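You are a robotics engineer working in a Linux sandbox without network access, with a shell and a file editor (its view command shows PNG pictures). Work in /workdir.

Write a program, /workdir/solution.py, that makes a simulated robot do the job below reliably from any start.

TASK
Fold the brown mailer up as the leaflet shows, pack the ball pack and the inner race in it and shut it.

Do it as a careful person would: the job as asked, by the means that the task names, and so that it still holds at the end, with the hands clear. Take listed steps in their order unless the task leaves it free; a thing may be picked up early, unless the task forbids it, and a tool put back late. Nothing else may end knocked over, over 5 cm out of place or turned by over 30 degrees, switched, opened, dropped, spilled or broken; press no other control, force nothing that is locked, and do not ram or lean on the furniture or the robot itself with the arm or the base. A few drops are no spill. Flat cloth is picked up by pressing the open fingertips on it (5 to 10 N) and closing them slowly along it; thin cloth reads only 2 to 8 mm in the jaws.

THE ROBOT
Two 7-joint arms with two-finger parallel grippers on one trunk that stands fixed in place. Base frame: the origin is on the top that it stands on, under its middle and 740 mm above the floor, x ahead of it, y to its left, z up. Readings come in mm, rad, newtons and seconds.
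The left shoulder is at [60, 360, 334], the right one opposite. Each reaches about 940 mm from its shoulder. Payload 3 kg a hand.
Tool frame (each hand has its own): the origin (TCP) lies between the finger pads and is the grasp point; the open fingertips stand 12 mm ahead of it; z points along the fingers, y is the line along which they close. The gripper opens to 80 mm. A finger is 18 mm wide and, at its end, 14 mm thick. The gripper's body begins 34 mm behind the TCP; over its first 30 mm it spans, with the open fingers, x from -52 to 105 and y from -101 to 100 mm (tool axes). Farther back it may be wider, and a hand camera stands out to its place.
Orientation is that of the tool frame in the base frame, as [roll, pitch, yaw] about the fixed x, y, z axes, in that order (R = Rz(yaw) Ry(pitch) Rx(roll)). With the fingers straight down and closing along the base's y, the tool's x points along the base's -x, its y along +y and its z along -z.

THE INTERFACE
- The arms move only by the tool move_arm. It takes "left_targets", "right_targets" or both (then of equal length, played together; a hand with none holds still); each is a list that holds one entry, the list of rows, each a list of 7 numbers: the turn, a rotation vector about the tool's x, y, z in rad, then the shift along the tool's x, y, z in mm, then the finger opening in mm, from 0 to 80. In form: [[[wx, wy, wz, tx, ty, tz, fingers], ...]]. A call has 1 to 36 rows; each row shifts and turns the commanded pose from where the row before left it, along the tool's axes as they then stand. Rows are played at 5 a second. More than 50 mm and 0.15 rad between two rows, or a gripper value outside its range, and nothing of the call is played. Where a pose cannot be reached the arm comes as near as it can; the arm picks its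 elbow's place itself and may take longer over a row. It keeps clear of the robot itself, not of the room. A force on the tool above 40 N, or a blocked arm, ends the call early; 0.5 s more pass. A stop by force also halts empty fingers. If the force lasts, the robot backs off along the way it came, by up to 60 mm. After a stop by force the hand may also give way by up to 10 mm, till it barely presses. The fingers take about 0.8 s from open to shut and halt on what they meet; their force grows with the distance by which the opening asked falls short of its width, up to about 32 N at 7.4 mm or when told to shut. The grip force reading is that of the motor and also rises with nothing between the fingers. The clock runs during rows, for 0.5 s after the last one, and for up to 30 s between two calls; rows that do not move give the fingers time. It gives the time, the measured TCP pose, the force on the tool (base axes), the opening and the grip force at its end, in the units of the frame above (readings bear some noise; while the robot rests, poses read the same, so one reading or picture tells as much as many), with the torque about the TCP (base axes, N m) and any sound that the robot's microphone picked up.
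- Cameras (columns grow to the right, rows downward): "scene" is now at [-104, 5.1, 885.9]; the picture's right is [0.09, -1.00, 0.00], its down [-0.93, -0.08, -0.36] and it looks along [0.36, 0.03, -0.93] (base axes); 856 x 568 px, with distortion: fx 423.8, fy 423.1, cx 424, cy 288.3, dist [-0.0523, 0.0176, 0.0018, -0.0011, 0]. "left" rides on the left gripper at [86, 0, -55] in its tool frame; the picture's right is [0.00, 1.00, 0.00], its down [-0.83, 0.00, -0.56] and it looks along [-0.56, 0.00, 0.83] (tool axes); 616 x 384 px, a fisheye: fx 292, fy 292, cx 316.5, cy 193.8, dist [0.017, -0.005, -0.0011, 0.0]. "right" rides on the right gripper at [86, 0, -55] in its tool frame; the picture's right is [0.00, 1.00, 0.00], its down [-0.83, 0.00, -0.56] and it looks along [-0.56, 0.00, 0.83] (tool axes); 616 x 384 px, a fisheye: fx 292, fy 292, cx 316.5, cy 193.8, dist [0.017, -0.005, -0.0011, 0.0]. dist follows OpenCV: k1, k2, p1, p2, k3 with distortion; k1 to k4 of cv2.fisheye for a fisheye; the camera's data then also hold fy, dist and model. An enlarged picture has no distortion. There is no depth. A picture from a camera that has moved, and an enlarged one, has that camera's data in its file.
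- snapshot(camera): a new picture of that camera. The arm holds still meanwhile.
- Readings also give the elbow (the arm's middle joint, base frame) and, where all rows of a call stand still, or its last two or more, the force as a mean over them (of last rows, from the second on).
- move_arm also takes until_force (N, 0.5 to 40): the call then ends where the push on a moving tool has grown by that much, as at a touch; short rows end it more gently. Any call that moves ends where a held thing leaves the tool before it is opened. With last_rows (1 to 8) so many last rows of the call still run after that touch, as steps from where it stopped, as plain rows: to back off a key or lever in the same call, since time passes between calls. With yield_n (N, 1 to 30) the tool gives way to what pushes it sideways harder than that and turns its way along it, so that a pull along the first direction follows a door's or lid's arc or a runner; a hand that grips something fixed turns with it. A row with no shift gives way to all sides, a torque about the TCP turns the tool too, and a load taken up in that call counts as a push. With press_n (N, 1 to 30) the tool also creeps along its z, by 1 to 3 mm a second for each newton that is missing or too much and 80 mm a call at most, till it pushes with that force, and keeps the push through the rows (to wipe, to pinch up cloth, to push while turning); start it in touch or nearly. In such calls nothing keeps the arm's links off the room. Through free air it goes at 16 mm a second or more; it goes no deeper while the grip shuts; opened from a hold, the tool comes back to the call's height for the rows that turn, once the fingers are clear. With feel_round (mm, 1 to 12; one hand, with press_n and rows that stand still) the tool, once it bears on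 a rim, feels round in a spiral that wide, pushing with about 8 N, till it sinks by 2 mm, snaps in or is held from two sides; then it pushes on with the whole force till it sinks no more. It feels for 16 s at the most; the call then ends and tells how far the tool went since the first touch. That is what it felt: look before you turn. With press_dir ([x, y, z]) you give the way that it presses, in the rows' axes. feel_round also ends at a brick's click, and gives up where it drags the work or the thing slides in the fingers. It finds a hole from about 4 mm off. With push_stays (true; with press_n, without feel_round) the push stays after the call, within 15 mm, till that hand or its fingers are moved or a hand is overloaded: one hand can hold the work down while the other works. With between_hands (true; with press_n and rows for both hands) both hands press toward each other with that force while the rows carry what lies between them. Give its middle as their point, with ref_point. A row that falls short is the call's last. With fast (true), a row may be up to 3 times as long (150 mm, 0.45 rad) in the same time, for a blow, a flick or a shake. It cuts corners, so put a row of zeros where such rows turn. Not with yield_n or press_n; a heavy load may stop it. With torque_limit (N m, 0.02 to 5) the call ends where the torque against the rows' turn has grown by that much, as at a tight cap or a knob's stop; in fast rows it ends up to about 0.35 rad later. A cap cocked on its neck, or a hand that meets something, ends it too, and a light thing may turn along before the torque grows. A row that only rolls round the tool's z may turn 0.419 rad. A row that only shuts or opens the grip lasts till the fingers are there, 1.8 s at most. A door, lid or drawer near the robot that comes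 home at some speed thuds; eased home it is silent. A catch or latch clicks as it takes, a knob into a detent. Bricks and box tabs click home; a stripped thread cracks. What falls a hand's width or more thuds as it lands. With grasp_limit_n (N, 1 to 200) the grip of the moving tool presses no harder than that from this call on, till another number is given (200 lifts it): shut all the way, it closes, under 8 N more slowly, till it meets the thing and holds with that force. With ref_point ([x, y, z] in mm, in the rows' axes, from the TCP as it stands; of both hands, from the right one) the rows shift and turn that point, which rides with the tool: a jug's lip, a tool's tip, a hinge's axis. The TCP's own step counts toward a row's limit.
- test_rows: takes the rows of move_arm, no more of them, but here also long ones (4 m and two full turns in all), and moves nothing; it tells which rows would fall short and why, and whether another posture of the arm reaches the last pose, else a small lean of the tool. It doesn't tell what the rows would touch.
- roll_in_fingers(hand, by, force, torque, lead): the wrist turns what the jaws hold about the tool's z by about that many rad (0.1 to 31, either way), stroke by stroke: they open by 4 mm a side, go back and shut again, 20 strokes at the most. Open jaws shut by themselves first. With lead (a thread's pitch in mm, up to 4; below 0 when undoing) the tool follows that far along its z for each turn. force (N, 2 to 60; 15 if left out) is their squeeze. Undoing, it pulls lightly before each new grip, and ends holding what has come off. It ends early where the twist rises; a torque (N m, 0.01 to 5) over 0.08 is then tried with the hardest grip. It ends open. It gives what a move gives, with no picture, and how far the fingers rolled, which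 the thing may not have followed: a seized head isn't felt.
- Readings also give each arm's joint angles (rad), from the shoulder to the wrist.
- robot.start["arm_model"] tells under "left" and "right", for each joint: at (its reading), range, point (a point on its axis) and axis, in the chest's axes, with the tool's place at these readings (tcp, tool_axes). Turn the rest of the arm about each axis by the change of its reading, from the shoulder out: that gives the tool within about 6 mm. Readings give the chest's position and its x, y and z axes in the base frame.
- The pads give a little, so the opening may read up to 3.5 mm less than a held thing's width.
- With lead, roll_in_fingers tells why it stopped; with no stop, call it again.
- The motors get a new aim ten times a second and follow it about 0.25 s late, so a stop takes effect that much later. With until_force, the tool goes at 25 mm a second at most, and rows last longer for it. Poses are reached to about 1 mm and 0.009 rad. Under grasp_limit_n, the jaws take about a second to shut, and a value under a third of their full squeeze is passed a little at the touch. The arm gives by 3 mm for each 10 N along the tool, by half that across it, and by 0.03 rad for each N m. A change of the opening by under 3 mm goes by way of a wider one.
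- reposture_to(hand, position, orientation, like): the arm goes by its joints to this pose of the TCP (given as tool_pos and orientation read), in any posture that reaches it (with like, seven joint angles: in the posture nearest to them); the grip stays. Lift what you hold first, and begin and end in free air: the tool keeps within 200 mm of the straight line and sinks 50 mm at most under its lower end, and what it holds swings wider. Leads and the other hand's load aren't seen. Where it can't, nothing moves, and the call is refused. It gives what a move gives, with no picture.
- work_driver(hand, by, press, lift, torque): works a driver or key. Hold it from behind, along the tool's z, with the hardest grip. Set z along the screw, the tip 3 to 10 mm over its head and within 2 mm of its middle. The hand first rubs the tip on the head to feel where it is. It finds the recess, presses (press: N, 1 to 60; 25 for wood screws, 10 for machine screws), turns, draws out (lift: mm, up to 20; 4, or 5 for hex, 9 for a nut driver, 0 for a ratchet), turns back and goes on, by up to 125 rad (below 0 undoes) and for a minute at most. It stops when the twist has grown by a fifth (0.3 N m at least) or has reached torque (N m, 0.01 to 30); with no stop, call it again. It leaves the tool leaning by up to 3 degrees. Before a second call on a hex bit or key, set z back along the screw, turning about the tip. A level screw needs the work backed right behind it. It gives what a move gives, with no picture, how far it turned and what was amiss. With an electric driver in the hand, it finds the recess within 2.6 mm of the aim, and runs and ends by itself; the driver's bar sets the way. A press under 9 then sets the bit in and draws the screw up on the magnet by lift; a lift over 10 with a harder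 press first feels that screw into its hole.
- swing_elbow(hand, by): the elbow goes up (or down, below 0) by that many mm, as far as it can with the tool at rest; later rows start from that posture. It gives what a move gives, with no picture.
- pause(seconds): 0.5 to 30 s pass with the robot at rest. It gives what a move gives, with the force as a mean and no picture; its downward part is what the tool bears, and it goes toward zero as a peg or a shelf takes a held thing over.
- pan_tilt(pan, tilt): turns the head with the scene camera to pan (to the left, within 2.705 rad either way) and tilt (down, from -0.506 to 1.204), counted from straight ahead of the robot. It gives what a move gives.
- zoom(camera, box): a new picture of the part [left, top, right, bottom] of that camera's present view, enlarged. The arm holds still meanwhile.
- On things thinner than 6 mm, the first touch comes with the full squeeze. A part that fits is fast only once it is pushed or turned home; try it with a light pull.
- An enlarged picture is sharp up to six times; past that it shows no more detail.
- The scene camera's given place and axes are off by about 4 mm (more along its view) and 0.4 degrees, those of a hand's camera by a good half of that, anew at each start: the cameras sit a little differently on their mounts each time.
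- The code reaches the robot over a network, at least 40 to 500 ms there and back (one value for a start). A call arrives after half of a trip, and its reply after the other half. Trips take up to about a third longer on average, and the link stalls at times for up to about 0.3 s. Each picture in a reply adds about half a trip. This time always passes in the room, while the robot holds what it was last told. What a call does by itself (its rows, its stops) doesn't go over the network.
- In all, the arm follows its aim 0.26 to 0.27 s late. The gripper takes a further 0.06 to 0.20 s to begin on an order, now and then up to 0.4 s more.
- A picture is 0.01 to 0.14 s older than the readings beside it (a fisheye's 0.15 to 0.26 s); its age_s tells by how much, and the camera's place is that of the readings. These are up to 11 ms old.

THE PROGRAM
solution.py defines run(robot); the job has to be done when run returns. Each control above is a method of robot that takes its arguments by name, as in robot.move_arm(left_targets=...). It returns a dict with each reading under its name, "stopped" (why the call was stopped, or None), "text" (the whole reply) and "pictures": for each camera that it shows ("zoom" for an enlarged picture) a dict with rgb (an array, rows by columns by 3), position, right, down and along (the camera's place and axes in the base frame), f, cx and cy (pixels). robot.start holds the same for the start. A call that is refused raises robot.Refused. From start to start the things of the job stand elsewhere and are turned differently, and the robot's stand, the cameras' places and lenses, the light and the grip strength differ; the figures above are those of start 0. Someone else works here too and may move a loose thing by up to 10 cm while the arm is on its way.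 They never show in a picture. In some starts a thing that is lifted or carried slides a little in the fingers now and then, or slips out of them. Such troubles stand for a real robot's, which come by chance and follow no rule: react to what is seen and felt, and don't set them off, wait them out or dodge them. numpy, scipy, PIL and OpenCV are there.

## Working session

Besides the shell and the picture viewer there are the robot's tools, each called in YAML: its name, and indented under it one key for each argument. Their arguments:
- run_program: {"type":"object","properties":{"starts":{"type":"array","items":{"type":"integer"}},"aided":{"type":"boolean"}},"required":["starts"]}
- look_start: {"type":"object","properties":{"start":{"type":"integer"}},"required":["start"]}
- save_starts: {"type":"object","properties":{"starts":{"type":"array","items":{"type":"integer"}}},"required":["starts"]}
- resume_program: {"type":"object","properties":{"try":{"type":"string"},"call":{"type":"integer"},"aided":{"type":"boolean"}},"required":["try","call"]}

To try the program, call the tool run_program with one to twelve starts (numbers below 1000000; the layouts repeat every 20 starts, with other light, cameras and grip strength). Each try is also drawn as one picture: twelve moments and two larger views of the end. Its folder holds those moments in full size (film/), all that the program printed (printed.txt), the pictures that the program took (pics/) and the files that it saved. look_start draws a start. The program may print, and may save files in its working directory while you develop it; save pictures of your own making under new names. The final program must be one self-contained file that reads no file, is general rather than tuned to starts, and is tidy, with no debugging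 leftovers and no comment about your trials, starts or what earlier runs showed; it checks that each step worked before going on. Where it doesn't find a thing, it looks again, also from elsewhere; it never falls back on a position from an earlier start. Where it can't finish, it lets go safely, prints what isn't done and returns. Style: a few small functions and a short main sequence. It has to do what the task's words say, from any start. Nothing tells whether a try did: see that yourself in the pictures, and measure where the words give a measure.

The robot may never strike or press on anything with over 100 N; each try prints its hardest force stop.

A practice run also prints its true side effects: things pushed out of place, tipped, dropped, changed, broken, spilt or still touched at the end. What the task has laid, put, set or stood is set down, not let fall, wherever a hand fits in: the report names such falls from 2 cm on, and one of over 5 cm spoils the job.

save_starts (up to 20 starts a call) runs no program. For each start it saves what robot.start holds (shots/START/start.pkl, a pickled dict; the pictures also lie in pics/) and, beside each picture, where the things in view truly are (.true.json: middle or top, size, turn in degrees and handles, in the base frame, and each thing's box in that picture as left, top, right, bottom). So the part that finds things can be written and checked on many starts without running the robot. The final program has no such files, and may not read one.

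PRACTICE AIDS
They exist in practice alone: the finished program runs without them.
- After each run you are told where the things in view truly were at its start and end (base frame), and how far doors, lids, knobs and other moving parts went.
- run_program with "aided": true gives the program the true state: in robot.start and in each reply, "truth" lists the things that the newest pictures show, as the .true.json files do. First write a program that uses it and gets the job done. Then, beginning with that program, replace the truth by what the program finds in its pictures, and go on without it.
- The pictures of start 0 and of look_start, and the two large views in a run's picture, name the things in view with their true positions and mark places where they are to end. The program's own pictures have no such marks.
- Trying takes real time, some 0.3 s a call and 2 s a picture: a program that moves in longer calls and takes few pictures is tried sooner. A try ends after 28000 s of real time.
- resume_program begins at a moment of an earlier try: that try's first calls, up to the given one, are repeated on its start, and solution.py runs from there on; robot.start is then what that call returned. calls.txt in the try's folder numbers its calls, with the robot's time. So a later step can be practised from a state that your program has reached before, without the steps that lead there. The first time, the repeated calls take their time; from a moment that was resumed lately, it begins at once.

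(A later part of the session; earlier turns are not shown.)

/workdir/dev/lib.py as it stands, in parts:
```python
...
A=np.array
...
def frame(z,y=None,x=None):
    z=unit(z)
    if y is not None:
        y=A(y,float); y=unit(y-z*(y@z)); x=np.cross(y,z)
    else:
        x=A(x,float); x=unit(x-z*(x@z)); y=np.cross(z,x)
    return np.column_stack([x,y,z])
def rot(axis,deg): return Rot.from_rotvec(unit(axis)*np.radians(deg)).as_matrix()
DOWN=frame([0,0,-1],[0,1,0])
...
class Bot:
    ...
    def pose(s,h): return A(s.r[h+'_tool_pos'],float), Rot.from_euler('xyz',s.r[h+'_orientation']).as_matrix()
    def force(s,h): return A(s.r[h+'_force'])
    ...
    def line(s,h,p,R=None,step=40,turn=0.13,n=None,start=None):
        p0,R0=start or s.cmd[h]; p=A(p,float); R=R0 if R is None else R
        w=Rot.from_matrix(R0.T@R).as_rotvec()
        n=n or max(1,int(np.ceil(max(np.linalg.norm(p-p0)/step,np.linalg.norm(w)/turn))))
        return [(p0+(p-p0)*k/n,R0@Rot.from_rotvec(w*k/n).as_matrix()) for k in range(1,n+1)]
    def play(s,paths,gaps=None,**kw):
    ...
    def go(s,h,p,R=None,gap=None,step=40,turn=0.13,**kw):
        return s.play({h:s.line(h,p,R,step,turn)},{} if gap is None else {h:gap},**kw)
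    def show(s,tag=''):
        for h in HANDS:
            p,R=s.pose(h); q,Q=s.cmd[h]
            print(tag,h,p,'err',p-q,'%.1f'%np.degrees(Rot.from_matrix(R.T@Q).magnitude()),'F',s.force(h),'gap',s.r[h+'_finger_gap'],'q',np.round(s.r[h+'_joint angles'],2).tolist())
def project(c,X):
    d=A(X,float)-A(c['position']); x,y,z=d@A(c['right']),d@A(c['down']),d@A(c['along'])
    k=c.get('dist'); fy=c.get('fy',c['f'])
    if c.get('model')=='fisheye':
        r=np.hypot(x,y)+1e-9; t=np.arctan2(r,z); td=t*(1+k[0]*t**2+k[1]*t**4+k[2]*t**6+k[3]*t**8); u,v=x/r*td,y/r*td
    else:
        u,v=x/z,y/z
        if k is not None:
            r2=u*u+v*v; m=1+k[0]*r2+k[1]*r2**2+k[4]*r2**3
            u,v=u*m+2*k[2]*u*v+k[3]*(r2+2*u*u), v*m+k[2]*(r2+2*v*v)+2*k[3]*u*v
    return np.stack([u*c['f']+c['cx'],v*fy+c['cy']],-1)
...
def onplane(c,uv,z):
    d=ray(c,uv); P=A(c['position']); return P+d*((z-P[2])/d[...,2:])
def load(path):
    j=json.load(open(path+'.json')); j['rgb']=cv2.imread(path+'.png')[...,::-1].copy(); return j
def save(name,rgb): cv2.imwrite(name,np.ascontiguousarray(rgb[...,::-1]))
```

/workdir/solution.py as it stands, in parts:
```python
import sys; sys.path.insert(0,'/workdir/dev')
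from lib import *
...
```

View /workdir/pics/m.png

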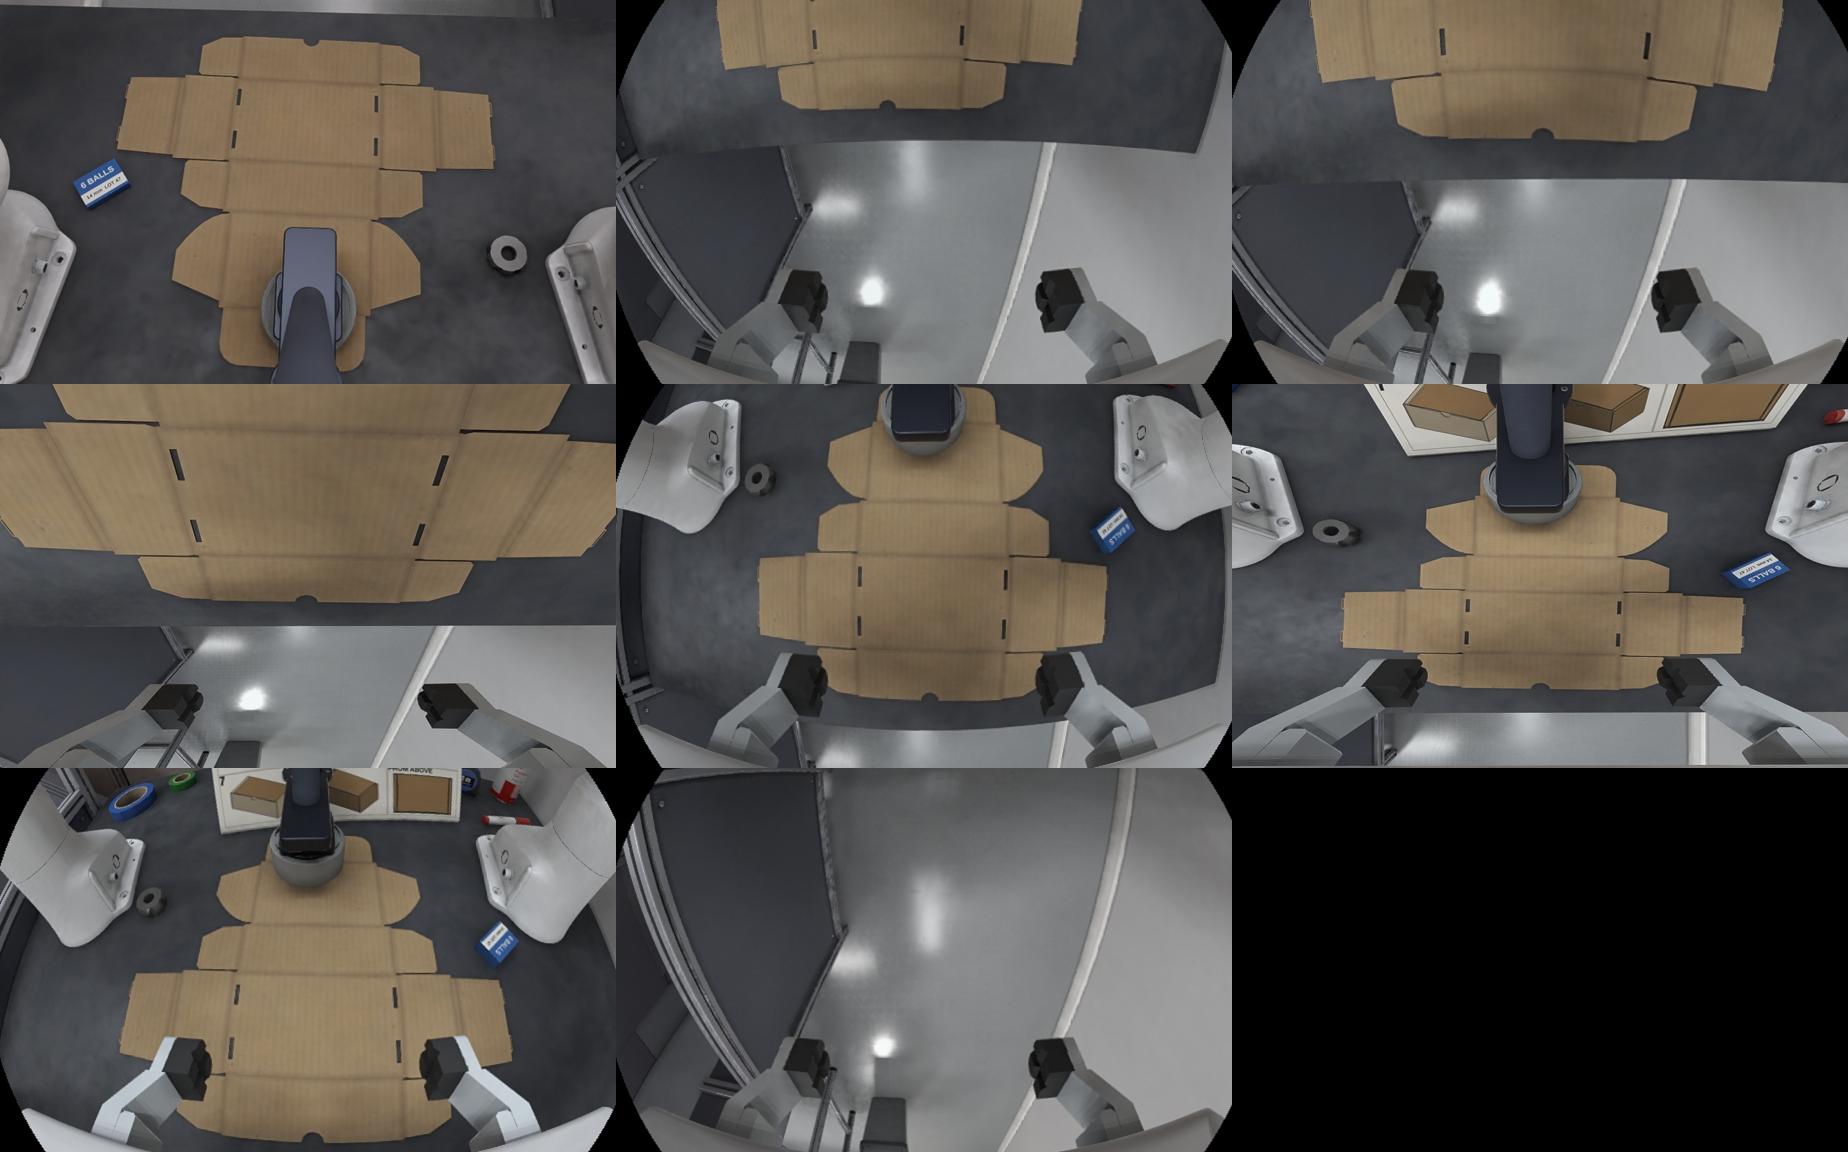

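```bash
cd /workdir; cat > dev/ortho.py <<'EOF'
import sys; sys.path.insert(0,'/workdir/dev')
from lib import *
def ortho(c,o,yaw,ur,vr,z=3,S=3,grid=20):
    # u: across (to the left of the robot for yaw 90), v: toward the front wall
    eu=A([np.cos(np.radians(yaw)),np.sin(np.radians(yaw)),0]); ev=A([eu[1],-eu[0],0])
    u=np.arange(ur[1],ur[0],-1/S); v=np.arange(vr[1],vr[0],-1/S)
    U,V=np.meshgrid(u,v); X=A([o[0],o[1],z])+U[...,None]*eu+V[...,None]*ev
    p=project(c,X).astype(np.float32); im=cv2.remap(c['rgb'],p[...,0],p[...,1],cv2.INTER_CUBIC)
    if grid:
        for a in range(int(np.ceil(ur[0]/grid))*grid,ur[1]+1,grid):
            x=int((ur[1]-a)*S); cv2.putText(im,str(a),(x-12,12),0,.4,(255,255,0))
            for bb in range(int(np.ceil(vr[0]/grid))*grid,vr[1]+1,grid):
                y=int((vr[1]-bb)*S); cv2.drawMarker(im,(x,y),(0,255,255),cv2.MARKER_CROSS,5)
        for bb in range(int(np.ceil(vr[0]/grid))*grid,vr[1]+1,grid):
            cv2.putText(im,str(bb),(0,int((vr[1]-bb)*S)+4),0,.4,(255,255,0))
    return im
if __name__=='__main__':
    c=load('runs/005_start10/pics/010_zoom')
    c2=load('runs/005_start10/pics/001_zoom')
    save('pics/o.png',ortho(c2,(231.6,9),88.3,(-250,250),(-310,190),S=3))
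    c=load('runs/005_start10/pics/009_left')
    for uv in [(300,338),(200,341),(450,346),(595,299),(607,200)]: print(onplane(c,uv,0))
EOF
python3 dev/ortho.py
```

```text
[385.9 -12.9   0. ]
[ 401.8 -151.5    0. ]
[414.8 196.6   0. ]
[395.  523.1   0. ]
[211.7 529.1   0. ]
```

View /workdir/pics/o.png

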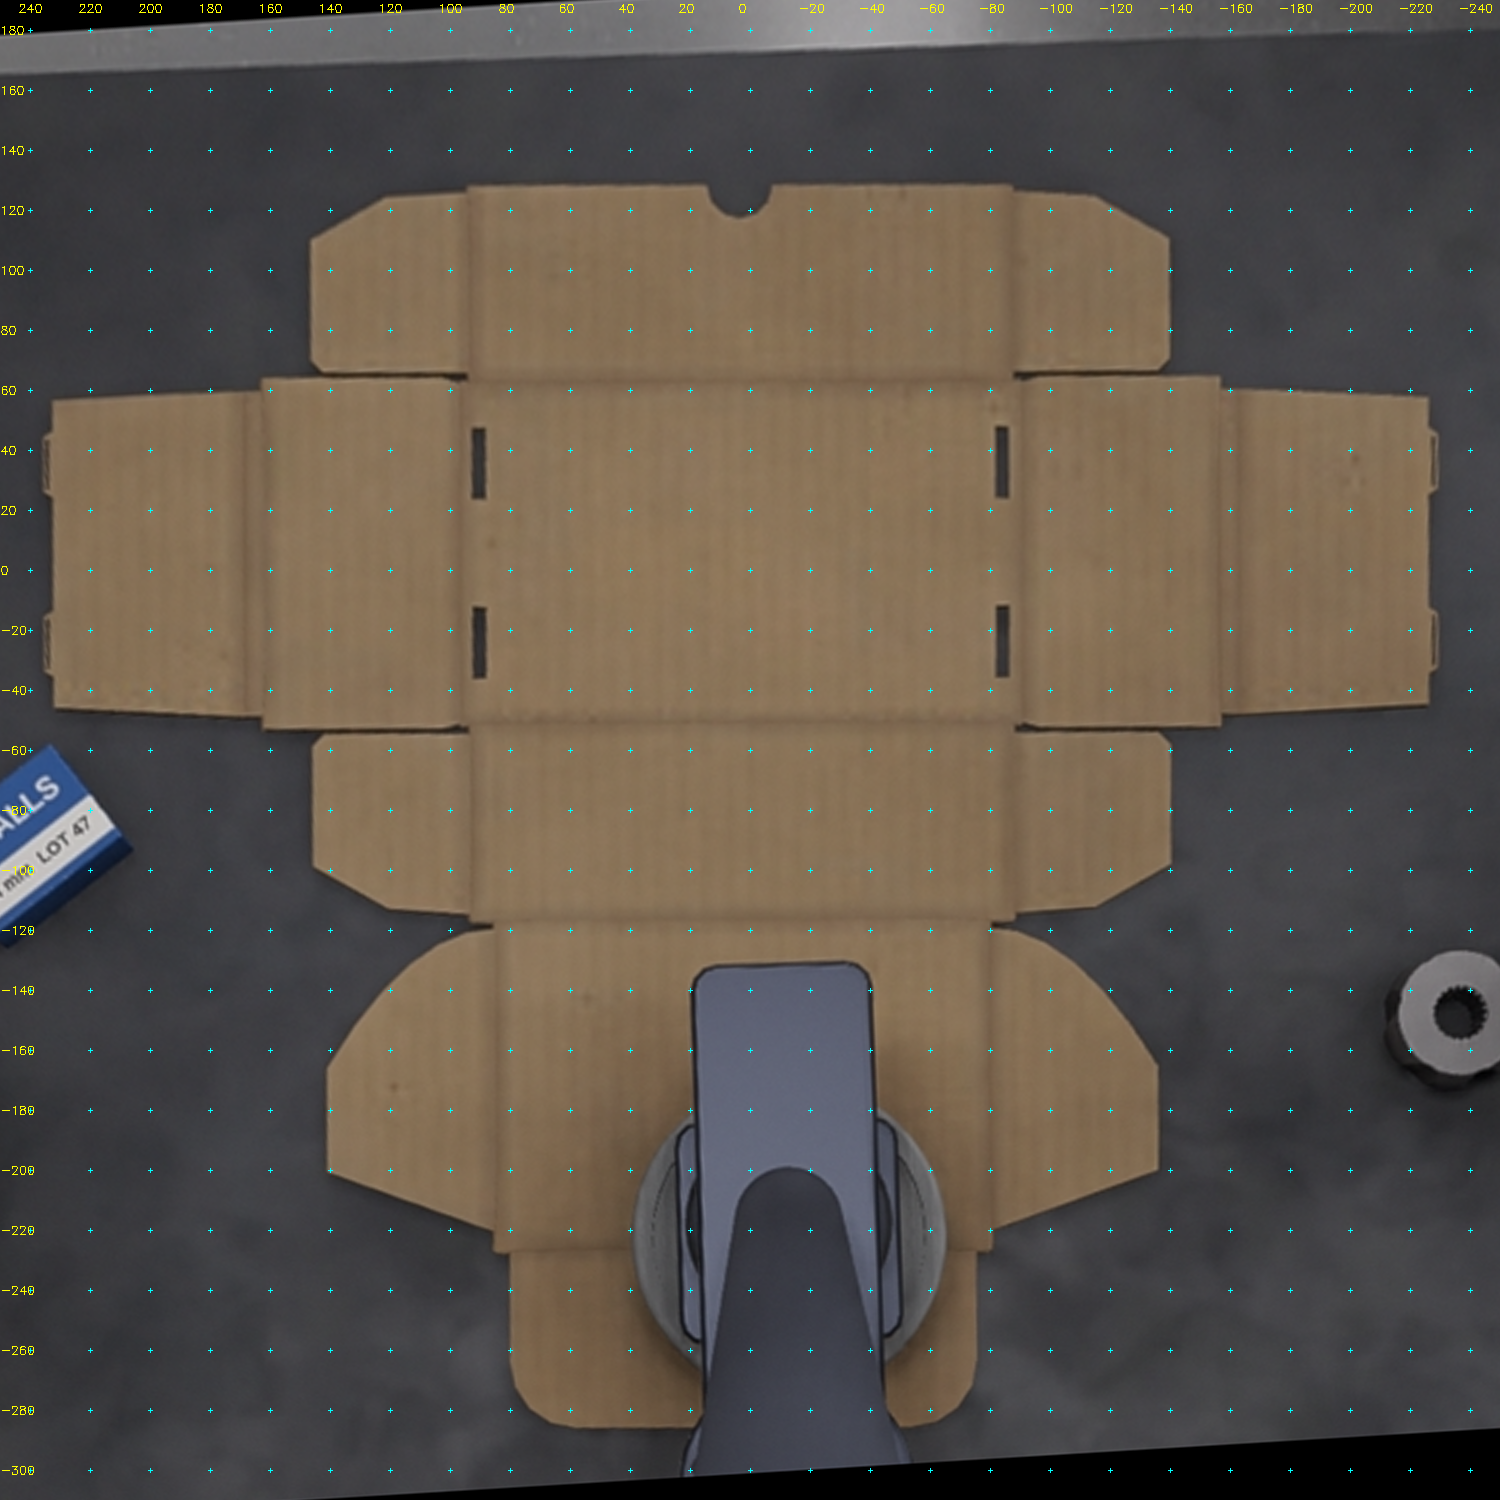

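```bash
cd /workdir; python3 -c "import mujoco" 2>&1 | tail -1; which gcc g++ cc; cat >> dev/lib.py <<'EOF'
def truth(r): return {t['name'].replace('brown mailer','').strip() or 'base':t for t in r.get('truth',[])}
def angles(r):
    T=truth(r); s=' '.join('%s=%.0f'%(''.join(w[0] for w in n.split()),t['now']) for n,t in T.items() if 'now' in t)
    b=T.get('base'); return s+(' | base %s yaw %s tilt %s'%(b['centre'],b['yaw'],b['tilt']) if b else '')
EOF
cat > solution.py <<'EOF'
import sys; sys.path.insert(0,'/workdir/dev')
from lib import *
def run(robot):
    b=Bot(robot)
    # right camera looks along +y at the left hand
    Rr=frame(rot([1,0,0],-34)@A([0,1,0.]),x=rot([1,0,0],-34)@A([0,0,1.]))
    Rr=frame(rot([1,0,0],34)@A([0,1,0.]),x=[0,0,1])
    b.play({'left':b.line('left',[450,150,250],DOWN),'right':b.line('right',[450,-100,230],frame([0,1,-0.2],x=[0,0,1]))})
    b.show(); robot.snapshot(camera='right'); robot.zoom(camera='right',box=[200,0,430,150])
    b.go('left',[450,150,250],rot([0,0,1],-90)@DOWN,gap=0)
    b.show(); robot.snapshot(camera='right'); robot.zoom(camera='right',box=[200,0,430,150])
    b.go('left',[450,150,250],gap=60);robot.pause(seconds=1)
    robot.zoom(camera='right',box=[200,0,430,150])
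    b.play({'left':b.line('left',[232,9,60],DOWN),'right':b.line('right',[500,-250,250],DOWN)},{'left':0})
    robot.snapshot(camera='scene')
    b.go('left',[232,9,25]); b.show()
    r=b.go('left',[232,9,5],step=2,until_force=5); print(r['text'].split('right_tool')[0], r['stopped']); print(angles(r))
    r=robot.pause(seconds=1); b.r=r; b.show()
    p=b.cmd['left'][0]
    r=b.go('left',p+A([40,0,0]),step=5,press_n=8); b.show(); print(angles(r))
    r=robot.snapshot(camera='scene'); print(angles(r))
EOF
```

```text
which: no gcc in (/usr/local/sbin:/usr/local/bin:/usr/sbin:/usr/bin:/sbin:/bin)
which: no g++ in (/usr/local/sbin:/usr/local/bin:/usr/sbin:/usr/bin:/sbin:/bin)
which: no cc in (/usr/local/sbin:/usr/local/bin:/usr/sbin:/usr/bin:/sbin:/bin)
```

run_program:
  starts: [10]
  aided: true

```text
start 10: the program ran to its end; ended at 23 s after 16 calls; force stops 1, the hardest at 40 N; side effects: none; picture: runs/006_start10/film.png
truly, at the start (base frame, mm): brown mailer middle [232.0, 9.0, 2.0], turned 88.0 degrees; ball pack middle [139.0, 246.0, 10.0], turned -54.0 degrees; brown mailer inside top [228.0, 9.0, 3.0], turned 88.0 degrees; inner race middle [69.0, -221.0, 10.0], turned -97.0 degrees; brown mailer right front ear middle [323.0, 121.0, 2.0], turned to -0.0 degrees (shut 90.0, open 0.0); brown mailer left front ear middle [316.0, -108.0, 2.0], turned to -0.0 degrees (shut 90.0, open 0.0); brown mailer right inner wall middle [237.0, 206.0, 2.0], turned to 0.0 degrees (shut 90.0, open 0.0); brown mailer right wall top middle [236.0, 171.0, 2.0], turned to 0.0 degrees (shut 90.0, open 0.0); brown mailer right outer wall middle [235.0, 135.0, 2.0], turned to -0.0 degrees (shut 90.0, open 0.0); brown mailer front wall middle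 [320.0, 6.0, 2.0], turned to 0.0 degrees (shut 90.0, open 0.0)
truly, at the end (base frame, mm): brown mailer middle [233.0, 9.0, 2.0], turned 88.0 degrees; ball pack middle [139.0, 246.0, 10.0], turned -54.0 degrees; inner race middle [69.0, -221.0, 10.0], turned -97.0 degrees; brown mailer front wall middle [322.0, 6.0, 2.0], turned to 0.1 degrees (shut 90.0, open 0.0); brown mailer back wall middle [144.0, 11.0, 2.0], turned to 0.0 degrees (shut 90.0, open 0.0); brown mailer right outer wall middle [237.0, 135.0, 2.0], turned to 0.0 degrees (shut 90.0, open 0.0); brown mailer left outer wall middle [230.0, -117.0, 2.0], turned to 0.0 degrees (shut 90.0, open 0.0); brown mailer right front ear middle [324.0, 121.0, 2.0], turned to 0.0 degrees (shut 90.0, open 0.0); brown mailer left front ear middle [318.0, -109.0, 2.0], turned to 0.0 degrees (shut 90.0, open 0.0); brown mailer right back ear middle [149.0, 126.0, 2.0], turned to 0.0 degrees (shut 90.0, open 0.0); brown mailer left back ear middle [142.0, -104.0, 2.0], turned to 0.0 degrees (shut 90.0, open 0.0); brown mailer right wall top middle [238.0, 170.0, 2.0], turned to -0.0 degrees (shut 90.0, open 0.0); brown mailer left wall top middle [229.0, -153.0, 2.0], turned to 0.0 degrees (shut 90.0, open 0.0); brown mailer lid middle [57.0, 14.0, 2.0], turned to -0.0 degrees (shut 90.0, open 0.0); brown mailer right inner wall middle [239.0, 206.0, 2.0], turned to -0.0 degrees (shut 90.0, open 0.0); brown mailer left inner wall middle [228.0, -188.0, 2.0], turned to 0.0 degrees (shut 90.0, open 0.0)
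truly, parts that move: brown mailer right front ear turns from 90 (shut) to 0 (open) degrees: -0 at the start, -0 to -0 on the way, 0 at the end; brown mailer left front ear turns from 90 (shut) to 0 (open) degrees: -0 at the start, -0 to -0 on the way, 0 at the end; brown mailer right inner wall turns from 90 (shut) to 0 (open) degrees: 0 at the start, 0 to 0 on the way, -0 at the end; brown mailer right wall top turns from 90 (shut) to 0 (open) degrees: 0 at the start, 0 to 0 on the way, -0 at the end; brown mailer right outer wall turns from 90 (shut) to 0 (open) degrees: -0 at the start, -0 to -0 on the way, 0 at the end; brown mailer front wall turns from 90 (shut) to 0 (open) degrees: 0 at the start, 0 to 0.1 on the way, 0.1 at the end; brown mailer left outer wall turns from 90 (shut) to 0 (open) degrees: -0 at the start, -0 to -0 on the way, 0 at the end; brown mailer left wall top turns from 90 (shut) to 0 (open) degrees: 0 at the start, 0 to 0 on the way, 0 at the end
 left [447.6 151.6 249.5] err [-2.4  1.6 -0.5] 0.0 F [-0.6 -0.5  0.4] gap 79.8 q [0.22, -0.21, 0.27, 2.53, 0.08, 0.82, 0.44]
 right [ 450.4 -100.9  229.9] err [ 0.4 -0.9 -0.1] 0.3 F [-0.6  0.9 -0.5] gap 79.8 q [0.12, 0.06, 0.09, 2.59, 1.66, 1.3, 0.5]
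 left [450.1 149.9 250.1] err [ 0.1 -0.1  0.1] 0.1 F [-0.4  0.2  0.7] gap 0.1 q [0.38, -0.2, 0.11, 2.52, 0.03, 0.82, -1.1]
 right [ 450.6 -101.2  229.6] err [ 0.6 -1.2 -0.4] 0.1 F [0.7 0.2 0.4] gap 79.8 q [0.12, 0.06, 0.09, 2.59, 1.65, 1.3, 0.5]
 left [232.4   9.6  26.1] err [0.4 0.6 1.1] 0.4 F [-0.7  0.  -0.4] gap 0.0 q [0.83, 0.34, 0.18, 2.68, -0.49, 0.13, 1.48]
 right [ 500.2 -249.3  250.6] err [0.2 0.7 0.6] 0.4 F [ 0.5 -0.3 -0.3] gap 79.8 q [0.11, -0.17, 0.13, 2.48, 0.04, 0.82, 0.22]
STOPPED stopped in row 8 (left hand): the force on the tool changed by as much as was asked; the commanded pose now lies on the row's line, as far along as the tool got
time: 20.0
left_tool_pos: [232.5, 9.7, 15.3]
left_orientation: [3.14, 0.002, 3.136]
left_force: [-0.2, 0.0, 1.0]
left_wrist_torque: [-0.02, 0.01, 0.0]
left_finger_gap: 0.0
left_gripper_force: 14.8
left_joint angles: [0.866, 0.382, 0.133, 2.67, -0.518, 0.105, 1.501]
left_elbow: [175.7, 203.0, 597.5]
 stopped in row 8 (left hand): the force on the tool changed by as much as was asked; the commanded pose now lies on the row's line, as far along as the tool got
fw=0 bw=0 row=0 low=0 rfe=0 lfe=0 rbe=0 lbe=0 rwt=-0 lwt=-0 l=-0 riw=-0 | base [232.0, 9.0, 2.0] yaw 88.0 tilt 0
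 left [232.6   9.7  15.4] err [0.1 0.  0.1] 0.2 F [-0.2  0.5  0.1] gap 0.0 q [0.87, 0.38, 0.13, 2.67, -0.52, 0.1, 1.5]
 right [ 500.2 -249.3  250.6] err [0.2 0.7 0.6] 0.4 F [-0.1 -0.2 -0.2] gap 79.8 q [0.11, -0.17, 0.13, 2.48, 0.04, 0.82, 0.22]
STOPPED stopped in row 3 (left hand): the force on the tool passed its limit at 40 N (the readings are from after the stop); the commanded pose is now the measured one
 left [236.4   8.9  15.2] err [0. 0. 0.] 0.0 F [0.8 2.3 5.2] gap 0.0 q [0.85, 0.38, 0.14, 2.66, -0.51, 0.11, 1.49]
 right [ 500.3 -249.4  250.6] err [0.3 0.6 0.6] 0.4 F [ 1.2  0.1 -0.3] gap 79.8 q [0.11, -0.17, 0.13, 2.48, 0.04, 0.82, 0.22]
fw=0 bw=0 row=0 low=0 rfe=0 lfe=0 rbe=0 lbe=0 rwt=-0 lwt=0 l=-0 riw=-0 | base [233.0, 9.0, 2.0] yaw 88.0 tilt 0
fw=0 bw=0 row=0 low=0 rfe=0 lfe=0 rbe=0 lbe=0 rwt=-0 lwt=0 l=-0 riw=-0 | base [233.0, 9.0, 2.0] yaw 88.0 tilt 0
```

```bash
cd /workdir; cat > dev/mont.py <<'EOF'
import sys,glob
from PIL import Image, ImageDraw
def mont(fs,cols=3,w=616,out='/workdir/pics/m.png'):
    ims=[Image.open(f).convert('RGB') for f in fs]; h=int(w*0.665)
    W=Image.new('RGB',(w*min(cols,len(ims)),h*((len(ims)+cols-1)//cols)))
    for j,(f,im) in enumerate(zip(fs,ims)):
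        im=im.resize((w,int(w*im.size[1]/im.size[0])),Image.LANCZOS); ImageDraw.Draw(im).text((4,4),f.split('/')[-1],fill='yellow'); W.paste(im,((j%cols)*w,(j//cols)*h))
    W.save(out)
if __name__=='__main__':
    run=sorted(glob.glob('/workdir/runs/%s*'%(sys.argv[1] if len(sys.argv)>1 and sys.argv[1]!='-' else '')))[-1]
    fs=[f for f in sorted(glob.glob(run+'/pics/*.png')) if not f.split('/')[-1].startswith('000')]
    if len(sys.argv)>2 and sys.argv[2]!='-': fs=eval('fs[%s]'%sys.argv[2]) if ':' in sys.argv[2] else [fs[int(i)] for i in sys.argv[2].split(',')]
    mont(fs,int(sys.argv[3]) if len(sys.argv)>3 else 3,int(sys.argv[4]) if len(sys.argv)>4 else 520); print(run,len(fs))
EOF
python3 dev/mont.py
```

```text
/workdir/runs/006_start10 7
```

View /workdir/pics/m.png

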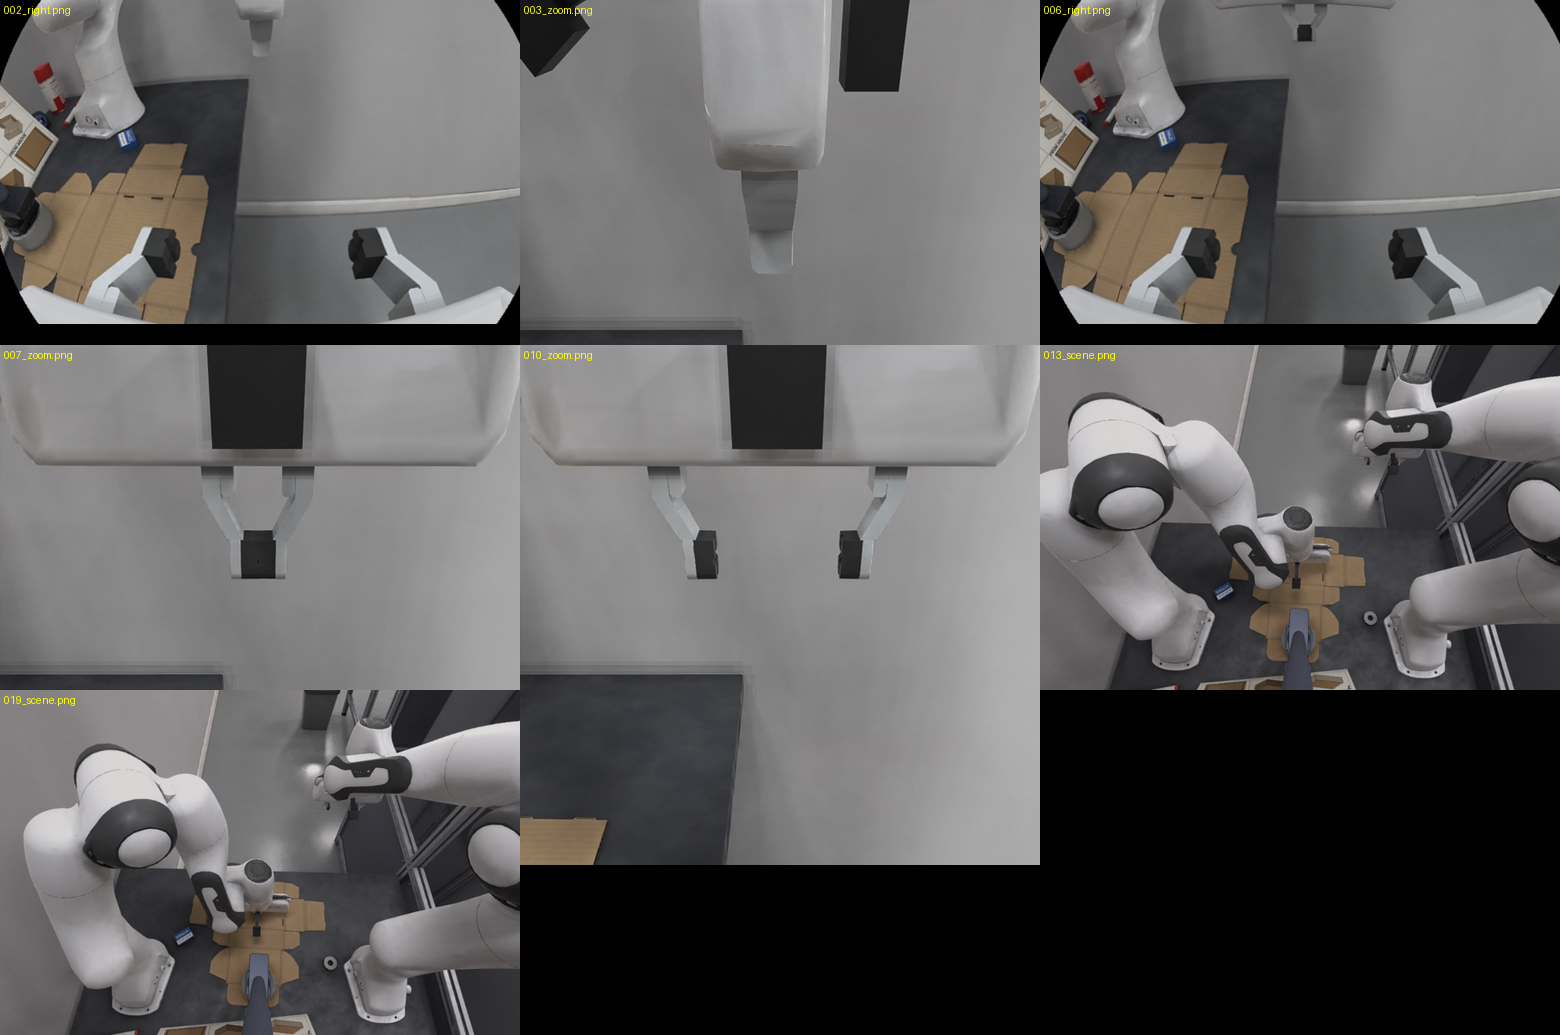

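```bash
cd /workdir; python3 -c "import mujoco; print(mujoco.__version__)"; cat runs/006_start10/calls.txt; cat > solution.py <<'EOF'
import sys; sys.path.insert(0,'/workdir/dev')
from lib import *
def run(robot):
    b=Bot(robot); b.gap['left']=0
    def s(tag):
        b.r=robot.pause(seconds=0.5); p,R=b.pose('left'); print(tag,p,'cmd',b.cmd['left'][0],'F',b.force('left'),b.r['left_wrist_torque'],truth(b.r)['base']['centre'])
    p=b.cmd['left'][0].copy()
    for k in range(4):
        p[2]-=0.5; b.go('left',p); s('down')
    for k in range(8):
        p[0]+=1; b.go('left',p); s('fwd')
    for k in range(3):
        p[0]+=5; b.go('left',p,step=1); s('fwd')
    for k in range(3):
        p[1]+=3; b.go('left',p,step=1); s('left')
EOF
```

```text
3.10.0
1 3.9 s move_arm
2 4.2 s snapshot
3 4.5 s zoom
4 8.0 s move_arm
5 8.3 s snapshot
6 8.6 s zoom
7 10.3 s move_arm
8 12.1 s pause
9 12.4 s zoom
10 16.4 s move_arm
11 16.7 s snapshot
12 17.8 s move_arm
13 20.0 s move_arm
14 21.8 s pause
15 23.0 s move_arm
16 23.2 s snapshot
```

resume_program:
  try: "006_start10"
  call: 14
  aided: true

```text
start 10: the program ran to its end; ended at 66 s after 36 calls; force stops 2, the hardest at 40 N; side effects: parcel is still touched; picture: runs/007_start10/film.png
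truly, at the start (base frame, mm): brown mailer middle [232.0, 9.0, 2.0], turned 88.0 degrees; ball pack middle [139.0, 246.0, 10.0], turned -54.0 degrees; brown mailer inside top [228.0, 9.0, 3.0], turned 88.0 degrees; inner race middle [69.0, -221.0, 10.0], turned -97.0 degrees; brown mailer right front ear middle [323.0, 121.0, 2.0], turned to -0.0 degrees (shut 90.0, open 0.0); brown mailer left front ear middle [316.0, -108.0, 2.0], turned to -0.0 degrees (shut 90.0, open 0.0); brown mailer right inner wall middle [237.0, 206.0, 2.0], turned to 0.0 degrees (shut 90.0, open 0.0); brown mailer right wall top middle [236.0, 171.0, 2.0], turned to 0.0 degrees (shut 90.0, open 0.0); brown mailer right outer wall middle [235.0, 135.0, 2.0], turned to -0.0 degrees (shut 90.0, open 0.0); brown mailer front wall middle [320.0, 6.0, 2.0], turned to 0.0 degrees (shut 90.0, open 0.0)
truly, at the end (base frame, mm): brown mailer middle [243.0, 11.0, 2.0], turned 89.0 degrees; ball pack middle [139.0, 246.0, 10.0], turned -54.0 degrees; brown mailer inside top [239.0, 11.0, 3.0], turned 89.0 degrees; inner race middle [69.0, -221.0, 10.0], turned -97.0 degrees; brown mailer front wall middle [331.0, 9.0, 2.0], turned to 0.0 degrees (shut 90.0, open 0.0); brown mailer back wall middle [154.0, 13.0, 2.0], turned to -0.0 degrees (shut 90.0, open 0.0); brown mailer right outer wall middle [245.0, 137.0, 2.0], turned to 0.0 degrees (shut 90.0, open 0.0); brown mailer right front ear middle [333.0, 124.0, 2.0], turned to 0.0 degrees (shut 90.0, open 0.0); brown mailer left outer wall middle [240.0, -115.0, 2.0], turned to 0.0 degrees (shut 90.0, open 0.0); brown mailer left front ear middle [328.0, -106.0, 2.0], turned to 0.0 degrees (shut 90.0, open 0.0); brown mailer right back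 ear middle [157.0, 128.0, 2.0], turned to 0.0 degrees (shut 90.0, open 0.0); brown mailer right wall top middle [246.0, 173.0, 2.0], turned to -0.0 degrees (shut 90.0, open 0.0); brown mailer left back ear middle [153.0, -102.0, 2.0], turned to 0.0 degrees (shut 90.0, open 0.0); brown mailer left wall top middle [239.0, -151.0, 2.0], turned to -0.0 degrees (shut 90.0, open 0.0); brown mailer lid middle [66.0, 15.0, 2.0], turned to 0.0 degrees (shut 90.0, open 0.0); brown mailer right inner wall middle [247.0, 208.0, 2.0], turned to -0.0 degrees (shut 90.0, open 0.0)
truly, parts that move: brown mailer right front ear turns from 90 (shut) to 0 (open) degrees: -0 at the start, -0 to -0 on the way, 0 at the end; brown mailer left front ear turns from 90 (shut) to 0 (open) degrees: -0 at the start, -0 to -0 on the way, 0 at the end; brown mailer right inner wall turns from 90 (shut) to 0 (open) degrees: 0 at the start, 0 to 0 on the way, -0 at the end; brown mailer right wall top turns from 90 (shut) to 0 (open) degrees: 0 at the start, 0 to 0 on the way, -0 at the end; brown mailer right outer wall turns from 90 (shut) to 0 (open) degrees: -0 at the start, -0 to -0 on the way, 0 at the end; brown mailer front wall turns from 90 (shut) to 0 (open) degrees: 0 at the start, 0 to 0 on the way, 0 at the end; brown mailer left outer wall turns from 90 (shut) to 0 (open) degrees: -0 at the start, -0 to -0 on the way, 0 at the end; brown mailer left wall top turns from 90 (shut) to 0 (open) degrees: 0 at the start, 0 to 0 on the way, -0 at the end
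down [232.    9.4  15.4] cmd [232.    9.5  15. ] F [-0.5  0.6  3.7] [-0.02, 0.02, -0.04] [232.0, 9.0, 2.0]
down [232.    9.4  15.4] cmd [232.    9.5  14.5] F [-1.1  1.9  6.8] [0.03, 0.0, -0.01] [232.0, 9.0, 2.0]
down [232.    9.4  15.4] cmd [232.    9.5  14. ] F [-0.7  1.4  6.6] [0.07, 0.01, 0.01] [232.0, 9.0, 2.0]
down [232.    9.4  15.3] cmd [232.    9.5  13.5] F [-0.9  2.1  8.8] [0.01, 0.03, 0.04] [232.0, 9.0, 2.0]
fwd [232.7   9.3  15.3] cmd [233.    9.5  13.5] F [-2.6  1.7  9.5] [0.01, 0.02, -0.01] [232.0, 9.0, 2.0]
fwd [233.1   9.1  15.3] cmd [234.    9.5  13.5] F [-2.5  1.2  9.6] [0.01, 0.06, -0.04] [233.0, 9.0, 2.0]
fwd [234.4   9.1  15.3] cmd [235.    9.5  13.5] F [-3.7  1.7 10.1] [0.0, 0.01, -0.01] [234.0, 8.0, 2.0]
fwd [235.1   9.   15.1] cmd [236.    9.5  13.5] F [-4.   1.3  9.9] [0.04, 0.05, 0.03] [234.0, 8.0, 2.0]
STOPPED stopped in row 1 (left hand): the force on the tool passed its limit at 40 N (the readings are from after the stop); the commanded pose is now the measured one
fwd [236.7   9.5  15.6] cmd [236.6   9.5  15.9] F [-0.1  0.1  0.6] [-0.01, 0.0, -0.01] [234.0, 8.0, 2.0]
fwd [237.1   8.6  15.1] cmd [238.    9.5  13.5] F [-2.7  1.8  9.3] [0.05, 0.03, 0.02] [235.0, 8.0, 2.0]
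fwd [237.5   8.5  15.1] cmd [239.    9.5  13.5] F [-3.5  2.   9.1] [0.02, 0.03, 0.04] [235.0, 8.0, 2.0]
fwd [238.7   8.8  15.2] cmd [240.    9.5  13.5] F [-2.5  1.5  8.9] [0.02, 0.04, 0.02] [236.0, 8.0, 2.0]
STOPPED stopped in row 5 (left hand): the force on the tool passed its limit at 40 N (the readings are from after the stop); the commanded pose is now the measured one
fwd [243.1   7.8  15.4] cmd [243.2   7.8  15.3] F [-0.1 -0.4  0.9] [-0.02, 0.01, 0.01] [238.0, 7.0, 2.0]
fwd [249.5   8.6  15.5] cmd [250.    9.5  13.5] F [-0.9  0.3  3.2] [-0.02, 0.01, 0.0] [241.0, 7.0, 2.0]
fwd [254.6   9.3  15.5] cmd [255.    9.5  13.5] F [-2.5  0.7  6.8] [0.03, 0.01, -0.03] [243.0, 7.0, 2.0]
left [255.3  11.6  15.3] cmd [255.   12.5  13.5] F [-0.3 -0.9  2.8] [-0.04, 0.0, -0.03] [243.0, 7.0, 2.0]
left [254.7  14.8  15.1] cmd [255.   15.5  13.5] F [-0.6 -3.3  6.4] [-0.03, 0.0, 0.02] [243.0, 9.0, 2.0]
left [254.   18.7  15.4] cmd [255.   18.5  13.5] F [ 0.7 -0.4  4.6] [-0.02, -0.08, -0.01] [243.0, 11.0, 2.0]
```

```bash
cd /workdir; cat > solution.py <<'EOF'
import sys; sys.path.insert(0,'/workdir/dev')
from lib import *
def run(robot):
    b=Bot(robot)
    Rr=frame(rot([1,0,0],30)@A([0,1,0.]),x=[0,0,1])
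    b.play({'left':b.line('left',[480,200,170],DOWN),'right':b.line('right',[480,-230,170],frame(rot([1,0,0],20)@A([0,1,0.]),x=[0,0,1]))})
    out=[]
    for yaw,g in ((0,30),(-90,30),(90,30)):
        b.go('left',[480,200,170],rot([0,0,1],yaw)@DOWN,gap=g); b.r=robot.pause(seconds=1); b.show()
        c=robot.snapshot(camera='right')['pictures']['right']
        q=project(c,[480,200,260]); print(q)
        c=robot.zoom(camera='right',box=[q[0]-120,q[1]-80,q[0]+120,q[1]+80])['pictures']['zoom']
        q=project(robot.snapshot(camera='right')['pictures']['right'],[480,200,185])
        c2=robot.zoom(camera='right',box=[q[0]-51,q[1]-32,q[0]+51,q[1]+32])['pictures']['zoom']
        out.append((b.pose('left'),c,c2))
    pickle.dump(out,open('/workdir/dev/hand.pkl','wb'))
EOF
```

```text
(no output)
```

run_program:
  starts: [10]
  aided: true

```text
start 10: the program ran to its end; ended at 25 s after 19 calls; force stops 0; side effects: none; picture: runs/008_start10/film.png
truly, at the start (base frame, mm): brown mailer middle [232.0, 9.0, 2.0], turned 88.0 degrees; ball pack middle [139.0, 246.0, 10.0], turned -54.0 degrees; brown mailer inside top [228.0, 9.0, 3.0], turned 88.0 degrees; inner race middle [69.0, -221.0, 10.0], turned -97.0 degrees; brown mailer right front ear middle [323.0, 121.0, 2.0], turned to -0.0 degrees (shut 90.0, open 0.0); brown mailer left front ear middle [316.0, -108.0, 2.0], turned to -0.0 degrees (shut 90.0, open 0.0); brown mailer right inner wall middle [237.0, 206.0, 2.0], turned to 0.0 degrees (shut 90.0, open 0.0); brown mailer right wall top middle [236.0, 171.0, 2.0], turned to 0.0 degrees (shut 90.0, open 0.0); brown mailer right outer wall middle [235.0, 135.0, 2.0], turned to -0.0 degrees (shut 90.0, open 0.0); brown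 mailer front wall middle [320.0, 6.0, 2.0], turned to 0.0 degrees (shut 90.0, open 0.0)
truly, at the end (base frame, mm): brown mailer middle [232.0, 9.0, 2.0], turned 88.0 degrees; ball pack middle [139.0, 246.0, 10.0], turned -54.0 degrees; brown mailer inside top [228.0, 9.0, 3.0], turned 88.0 degrees; inner race middle [69.0, -221.0, 10.0], turned -97.0 degrees; brown mailer right front ear middle [323.0, 121.0, 2.0], turned to -0.0 degrees (shut 90.0, open 0.0); brown mailer left front ear middle [316.0, -108.0, 2.0], turned to -0.0 degrees (shut 90.0, open 0.0); brown mailer right inner wall middle [237.0, 206.0, 2.0], turned to 0.0 degrees (shut 90.0, open 0.0); brown mailer right wall top middle [236.0, 171.0, 2.0], turned to 0.0 degrees (shut 90.0, open 0.0); brown mailer front wall middle [320.0, 6.0, 2.0], turned to 0.0 degrees (shut 90.0, open 0.0); brown mailer right outer wall middle [235.0, 135.0, 2.0], turned to -0.0 degrees (shut 90.0, open 0.0); brown mailer left inner wall middle [226.0, -188.0, 2.0], turned to 0.0 degrees (shut 90.0, open 0.0); brown mailer left wall top middle [227.0, -153.0, 2.0], turned to 0.0 degrees (shut 90.0, open 0.0); brown mailer left outer wall middle [228.0, -117.0, 2.0], turned to -0.0 degrees (shut 90.0, open 0.0); brown mailer right back ear middle [147.0, 126.0, 2.0], turned to 0.0 degrees (shut 90.0, open 0.0); brown mailer left back ear middle [141.0, -104.0, 2.0], turned to 0.0 degrees (shut 90.0, open 0.0); brown mailer back wall middle [143.0, 11.0, 2.0], turned to -0.0 degrees (shut 90.0, open 0.0)
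truly, parts that move: brown mailer right front ear turns from 90 (shut) to 0 (open) degrees: -0 at the start, -0 to -0 on the way, -0 at the end; brown mailer left front ear turns from 90 (shut) to 0 (open) degrees: -0 at the start, -0 to -0 on the way, -0 at the end; brown mailer right inner wall turns from 90 (shut) to 0 (open) degrees: 0 at the start, 0 to 0 on the way, 0 at the end; brown mailer right wall top turns from 90 (shut) to 0 (open) degrees: 0 at the start, 0 to 0 on the way, 0 at the end; brown mailer right outer wall turns from 90 (shut) to 0 (open) degrees: -0 at the start, -0 to -0 on the way, -0 at the end; brown mailer front wall turns from 90 (shut) to 0 (open) degrees: 0 at the start, 0 to 0 on the way, 0 at the end; brown mailer left inner wall turns from 90 (shut) to 0 (open) degrees: 0 at the start, 0 to 0 on the way, 0 at the end; brown mailer left wall top turns from 90 (shut) to 0 (open) degrees: 0 at the start, 0 to 0 on the way, 0 at the end
STOPPED stopped in row 18 (right hand): the arm was blocked (forearm on something outside); the commanded pose is now the measured one
 left [479.9 199.5 170. ] err [-0.1 -0.5  0. ] 0.1 F [ 0.  -0.1  0.7] gap 30.7 q [0.17, -0.01, 0.2, 2.56, 0.0, 0.59, 0.36]
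 right [ 480.7 -229.2  171.1] err [ 0.  -0.3 -0.5] 0.2 F [-0.8  0.6  0.1] gap 79.8 q [-0.27, 0.62, 0.04, 2.3, 1.39, 1.92, 0.21]
[320.8 100.6]
 left [479.4 199.7 169.4] err [-0.6 -0.3 -0.6] 0.2 F [ 0.   0.8 -0.8] gap 30.7 q [0.18, -0.01, 0.19, 2.56, 0.01, 0.59, -1.21]
 right [ 480.7 -229.2  171.1] err [ 0.  -0.3 -0.5] 0.2 F [-0.4 -0.1  0. ] gap 79.8 q [-0.27, 0.62, 0.04, 2.3, 1.39, 1.92, 0.21]
[320.7 100.6]
 left [479.  200.2 169.8] err [-1.   0.2 -0.2] 0.2 F [0.4 0.3 0.3] gap 30.7 q [0.16, -0.01, 0.21, 2.57, 0.0, 0.58, 1.94]
 right [ 480.7 -229.2  171.2] err [ 0.  -0.3 -0.4] 0.2 F [ 0.1  0.5 -0.3] gap 79.8 q [-0.27, 0.62, 0.05, 2.3, 1.39, 1.92, 0.21]
[320.7 100.6]
```

```bash
cd /workdir; cat > /tmp/h.py <<'EOF'
import sys; sys.path.insert(0,'/workdir/dev')
from lib import *
out=pickle.load(open('/workdir/dev/hand.pkl','rb'))
def view(c,p,R,ax,ar,zr,S,g):
    a=np.arange(ar[0],ar[1],1/S); z=np.arange(zr[0],zr[1],1/S); U,V=np.meshgrid(a,z)
    X=p+U[...,None]*R[:,ax]+V[...,None]*R[:,2]; q=project(c,X).astype(np.float32)
    im=cv2.remap(c['rgb'],q[...,0],q[...,1],cv2.INTER_CUBIC)
    for i in range(ar[0]//g*g+g,ar[1],g):
        cv2.putText(im,str(i),(int((i-ar[0])*S)-10,12),0,.35,(255,255,0))
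        for j in range(zr[0]//g*g+g,zr[1],g):
            cv2.drawMarker(im,(int((i-ar[0])*S),int((j-zr[0])*S)),(255,0,0),cv2.MARKER_CROSS,4)
            cv2.putText(im,str(j),(0,int((j-zr[0])*S)+4),0,.35,(255,255,0))
    return im
r1=np.hstack([view(out[i][1],*out[i][0],ax,(-125,125),(-200,20),2.2,20) for i,ax in ((0,0),(1,1),(2,1))])
r2=np.hstack([view(out[i][2],*out[i][0],ax,(-50,50),(-50,20),5.5,10) for i,ax in ((0,0),(1,1),(2,1))])
w=min(r1.shape[1],r2.shape[1]); save('pics/m.png',np.vstack([r1[:,:w],r2[:,:w]])); print(out[0][1]['position'])
EOF
python3 /tmp/h.py
```

```text
[ 480.5 -307.   234.6]
```

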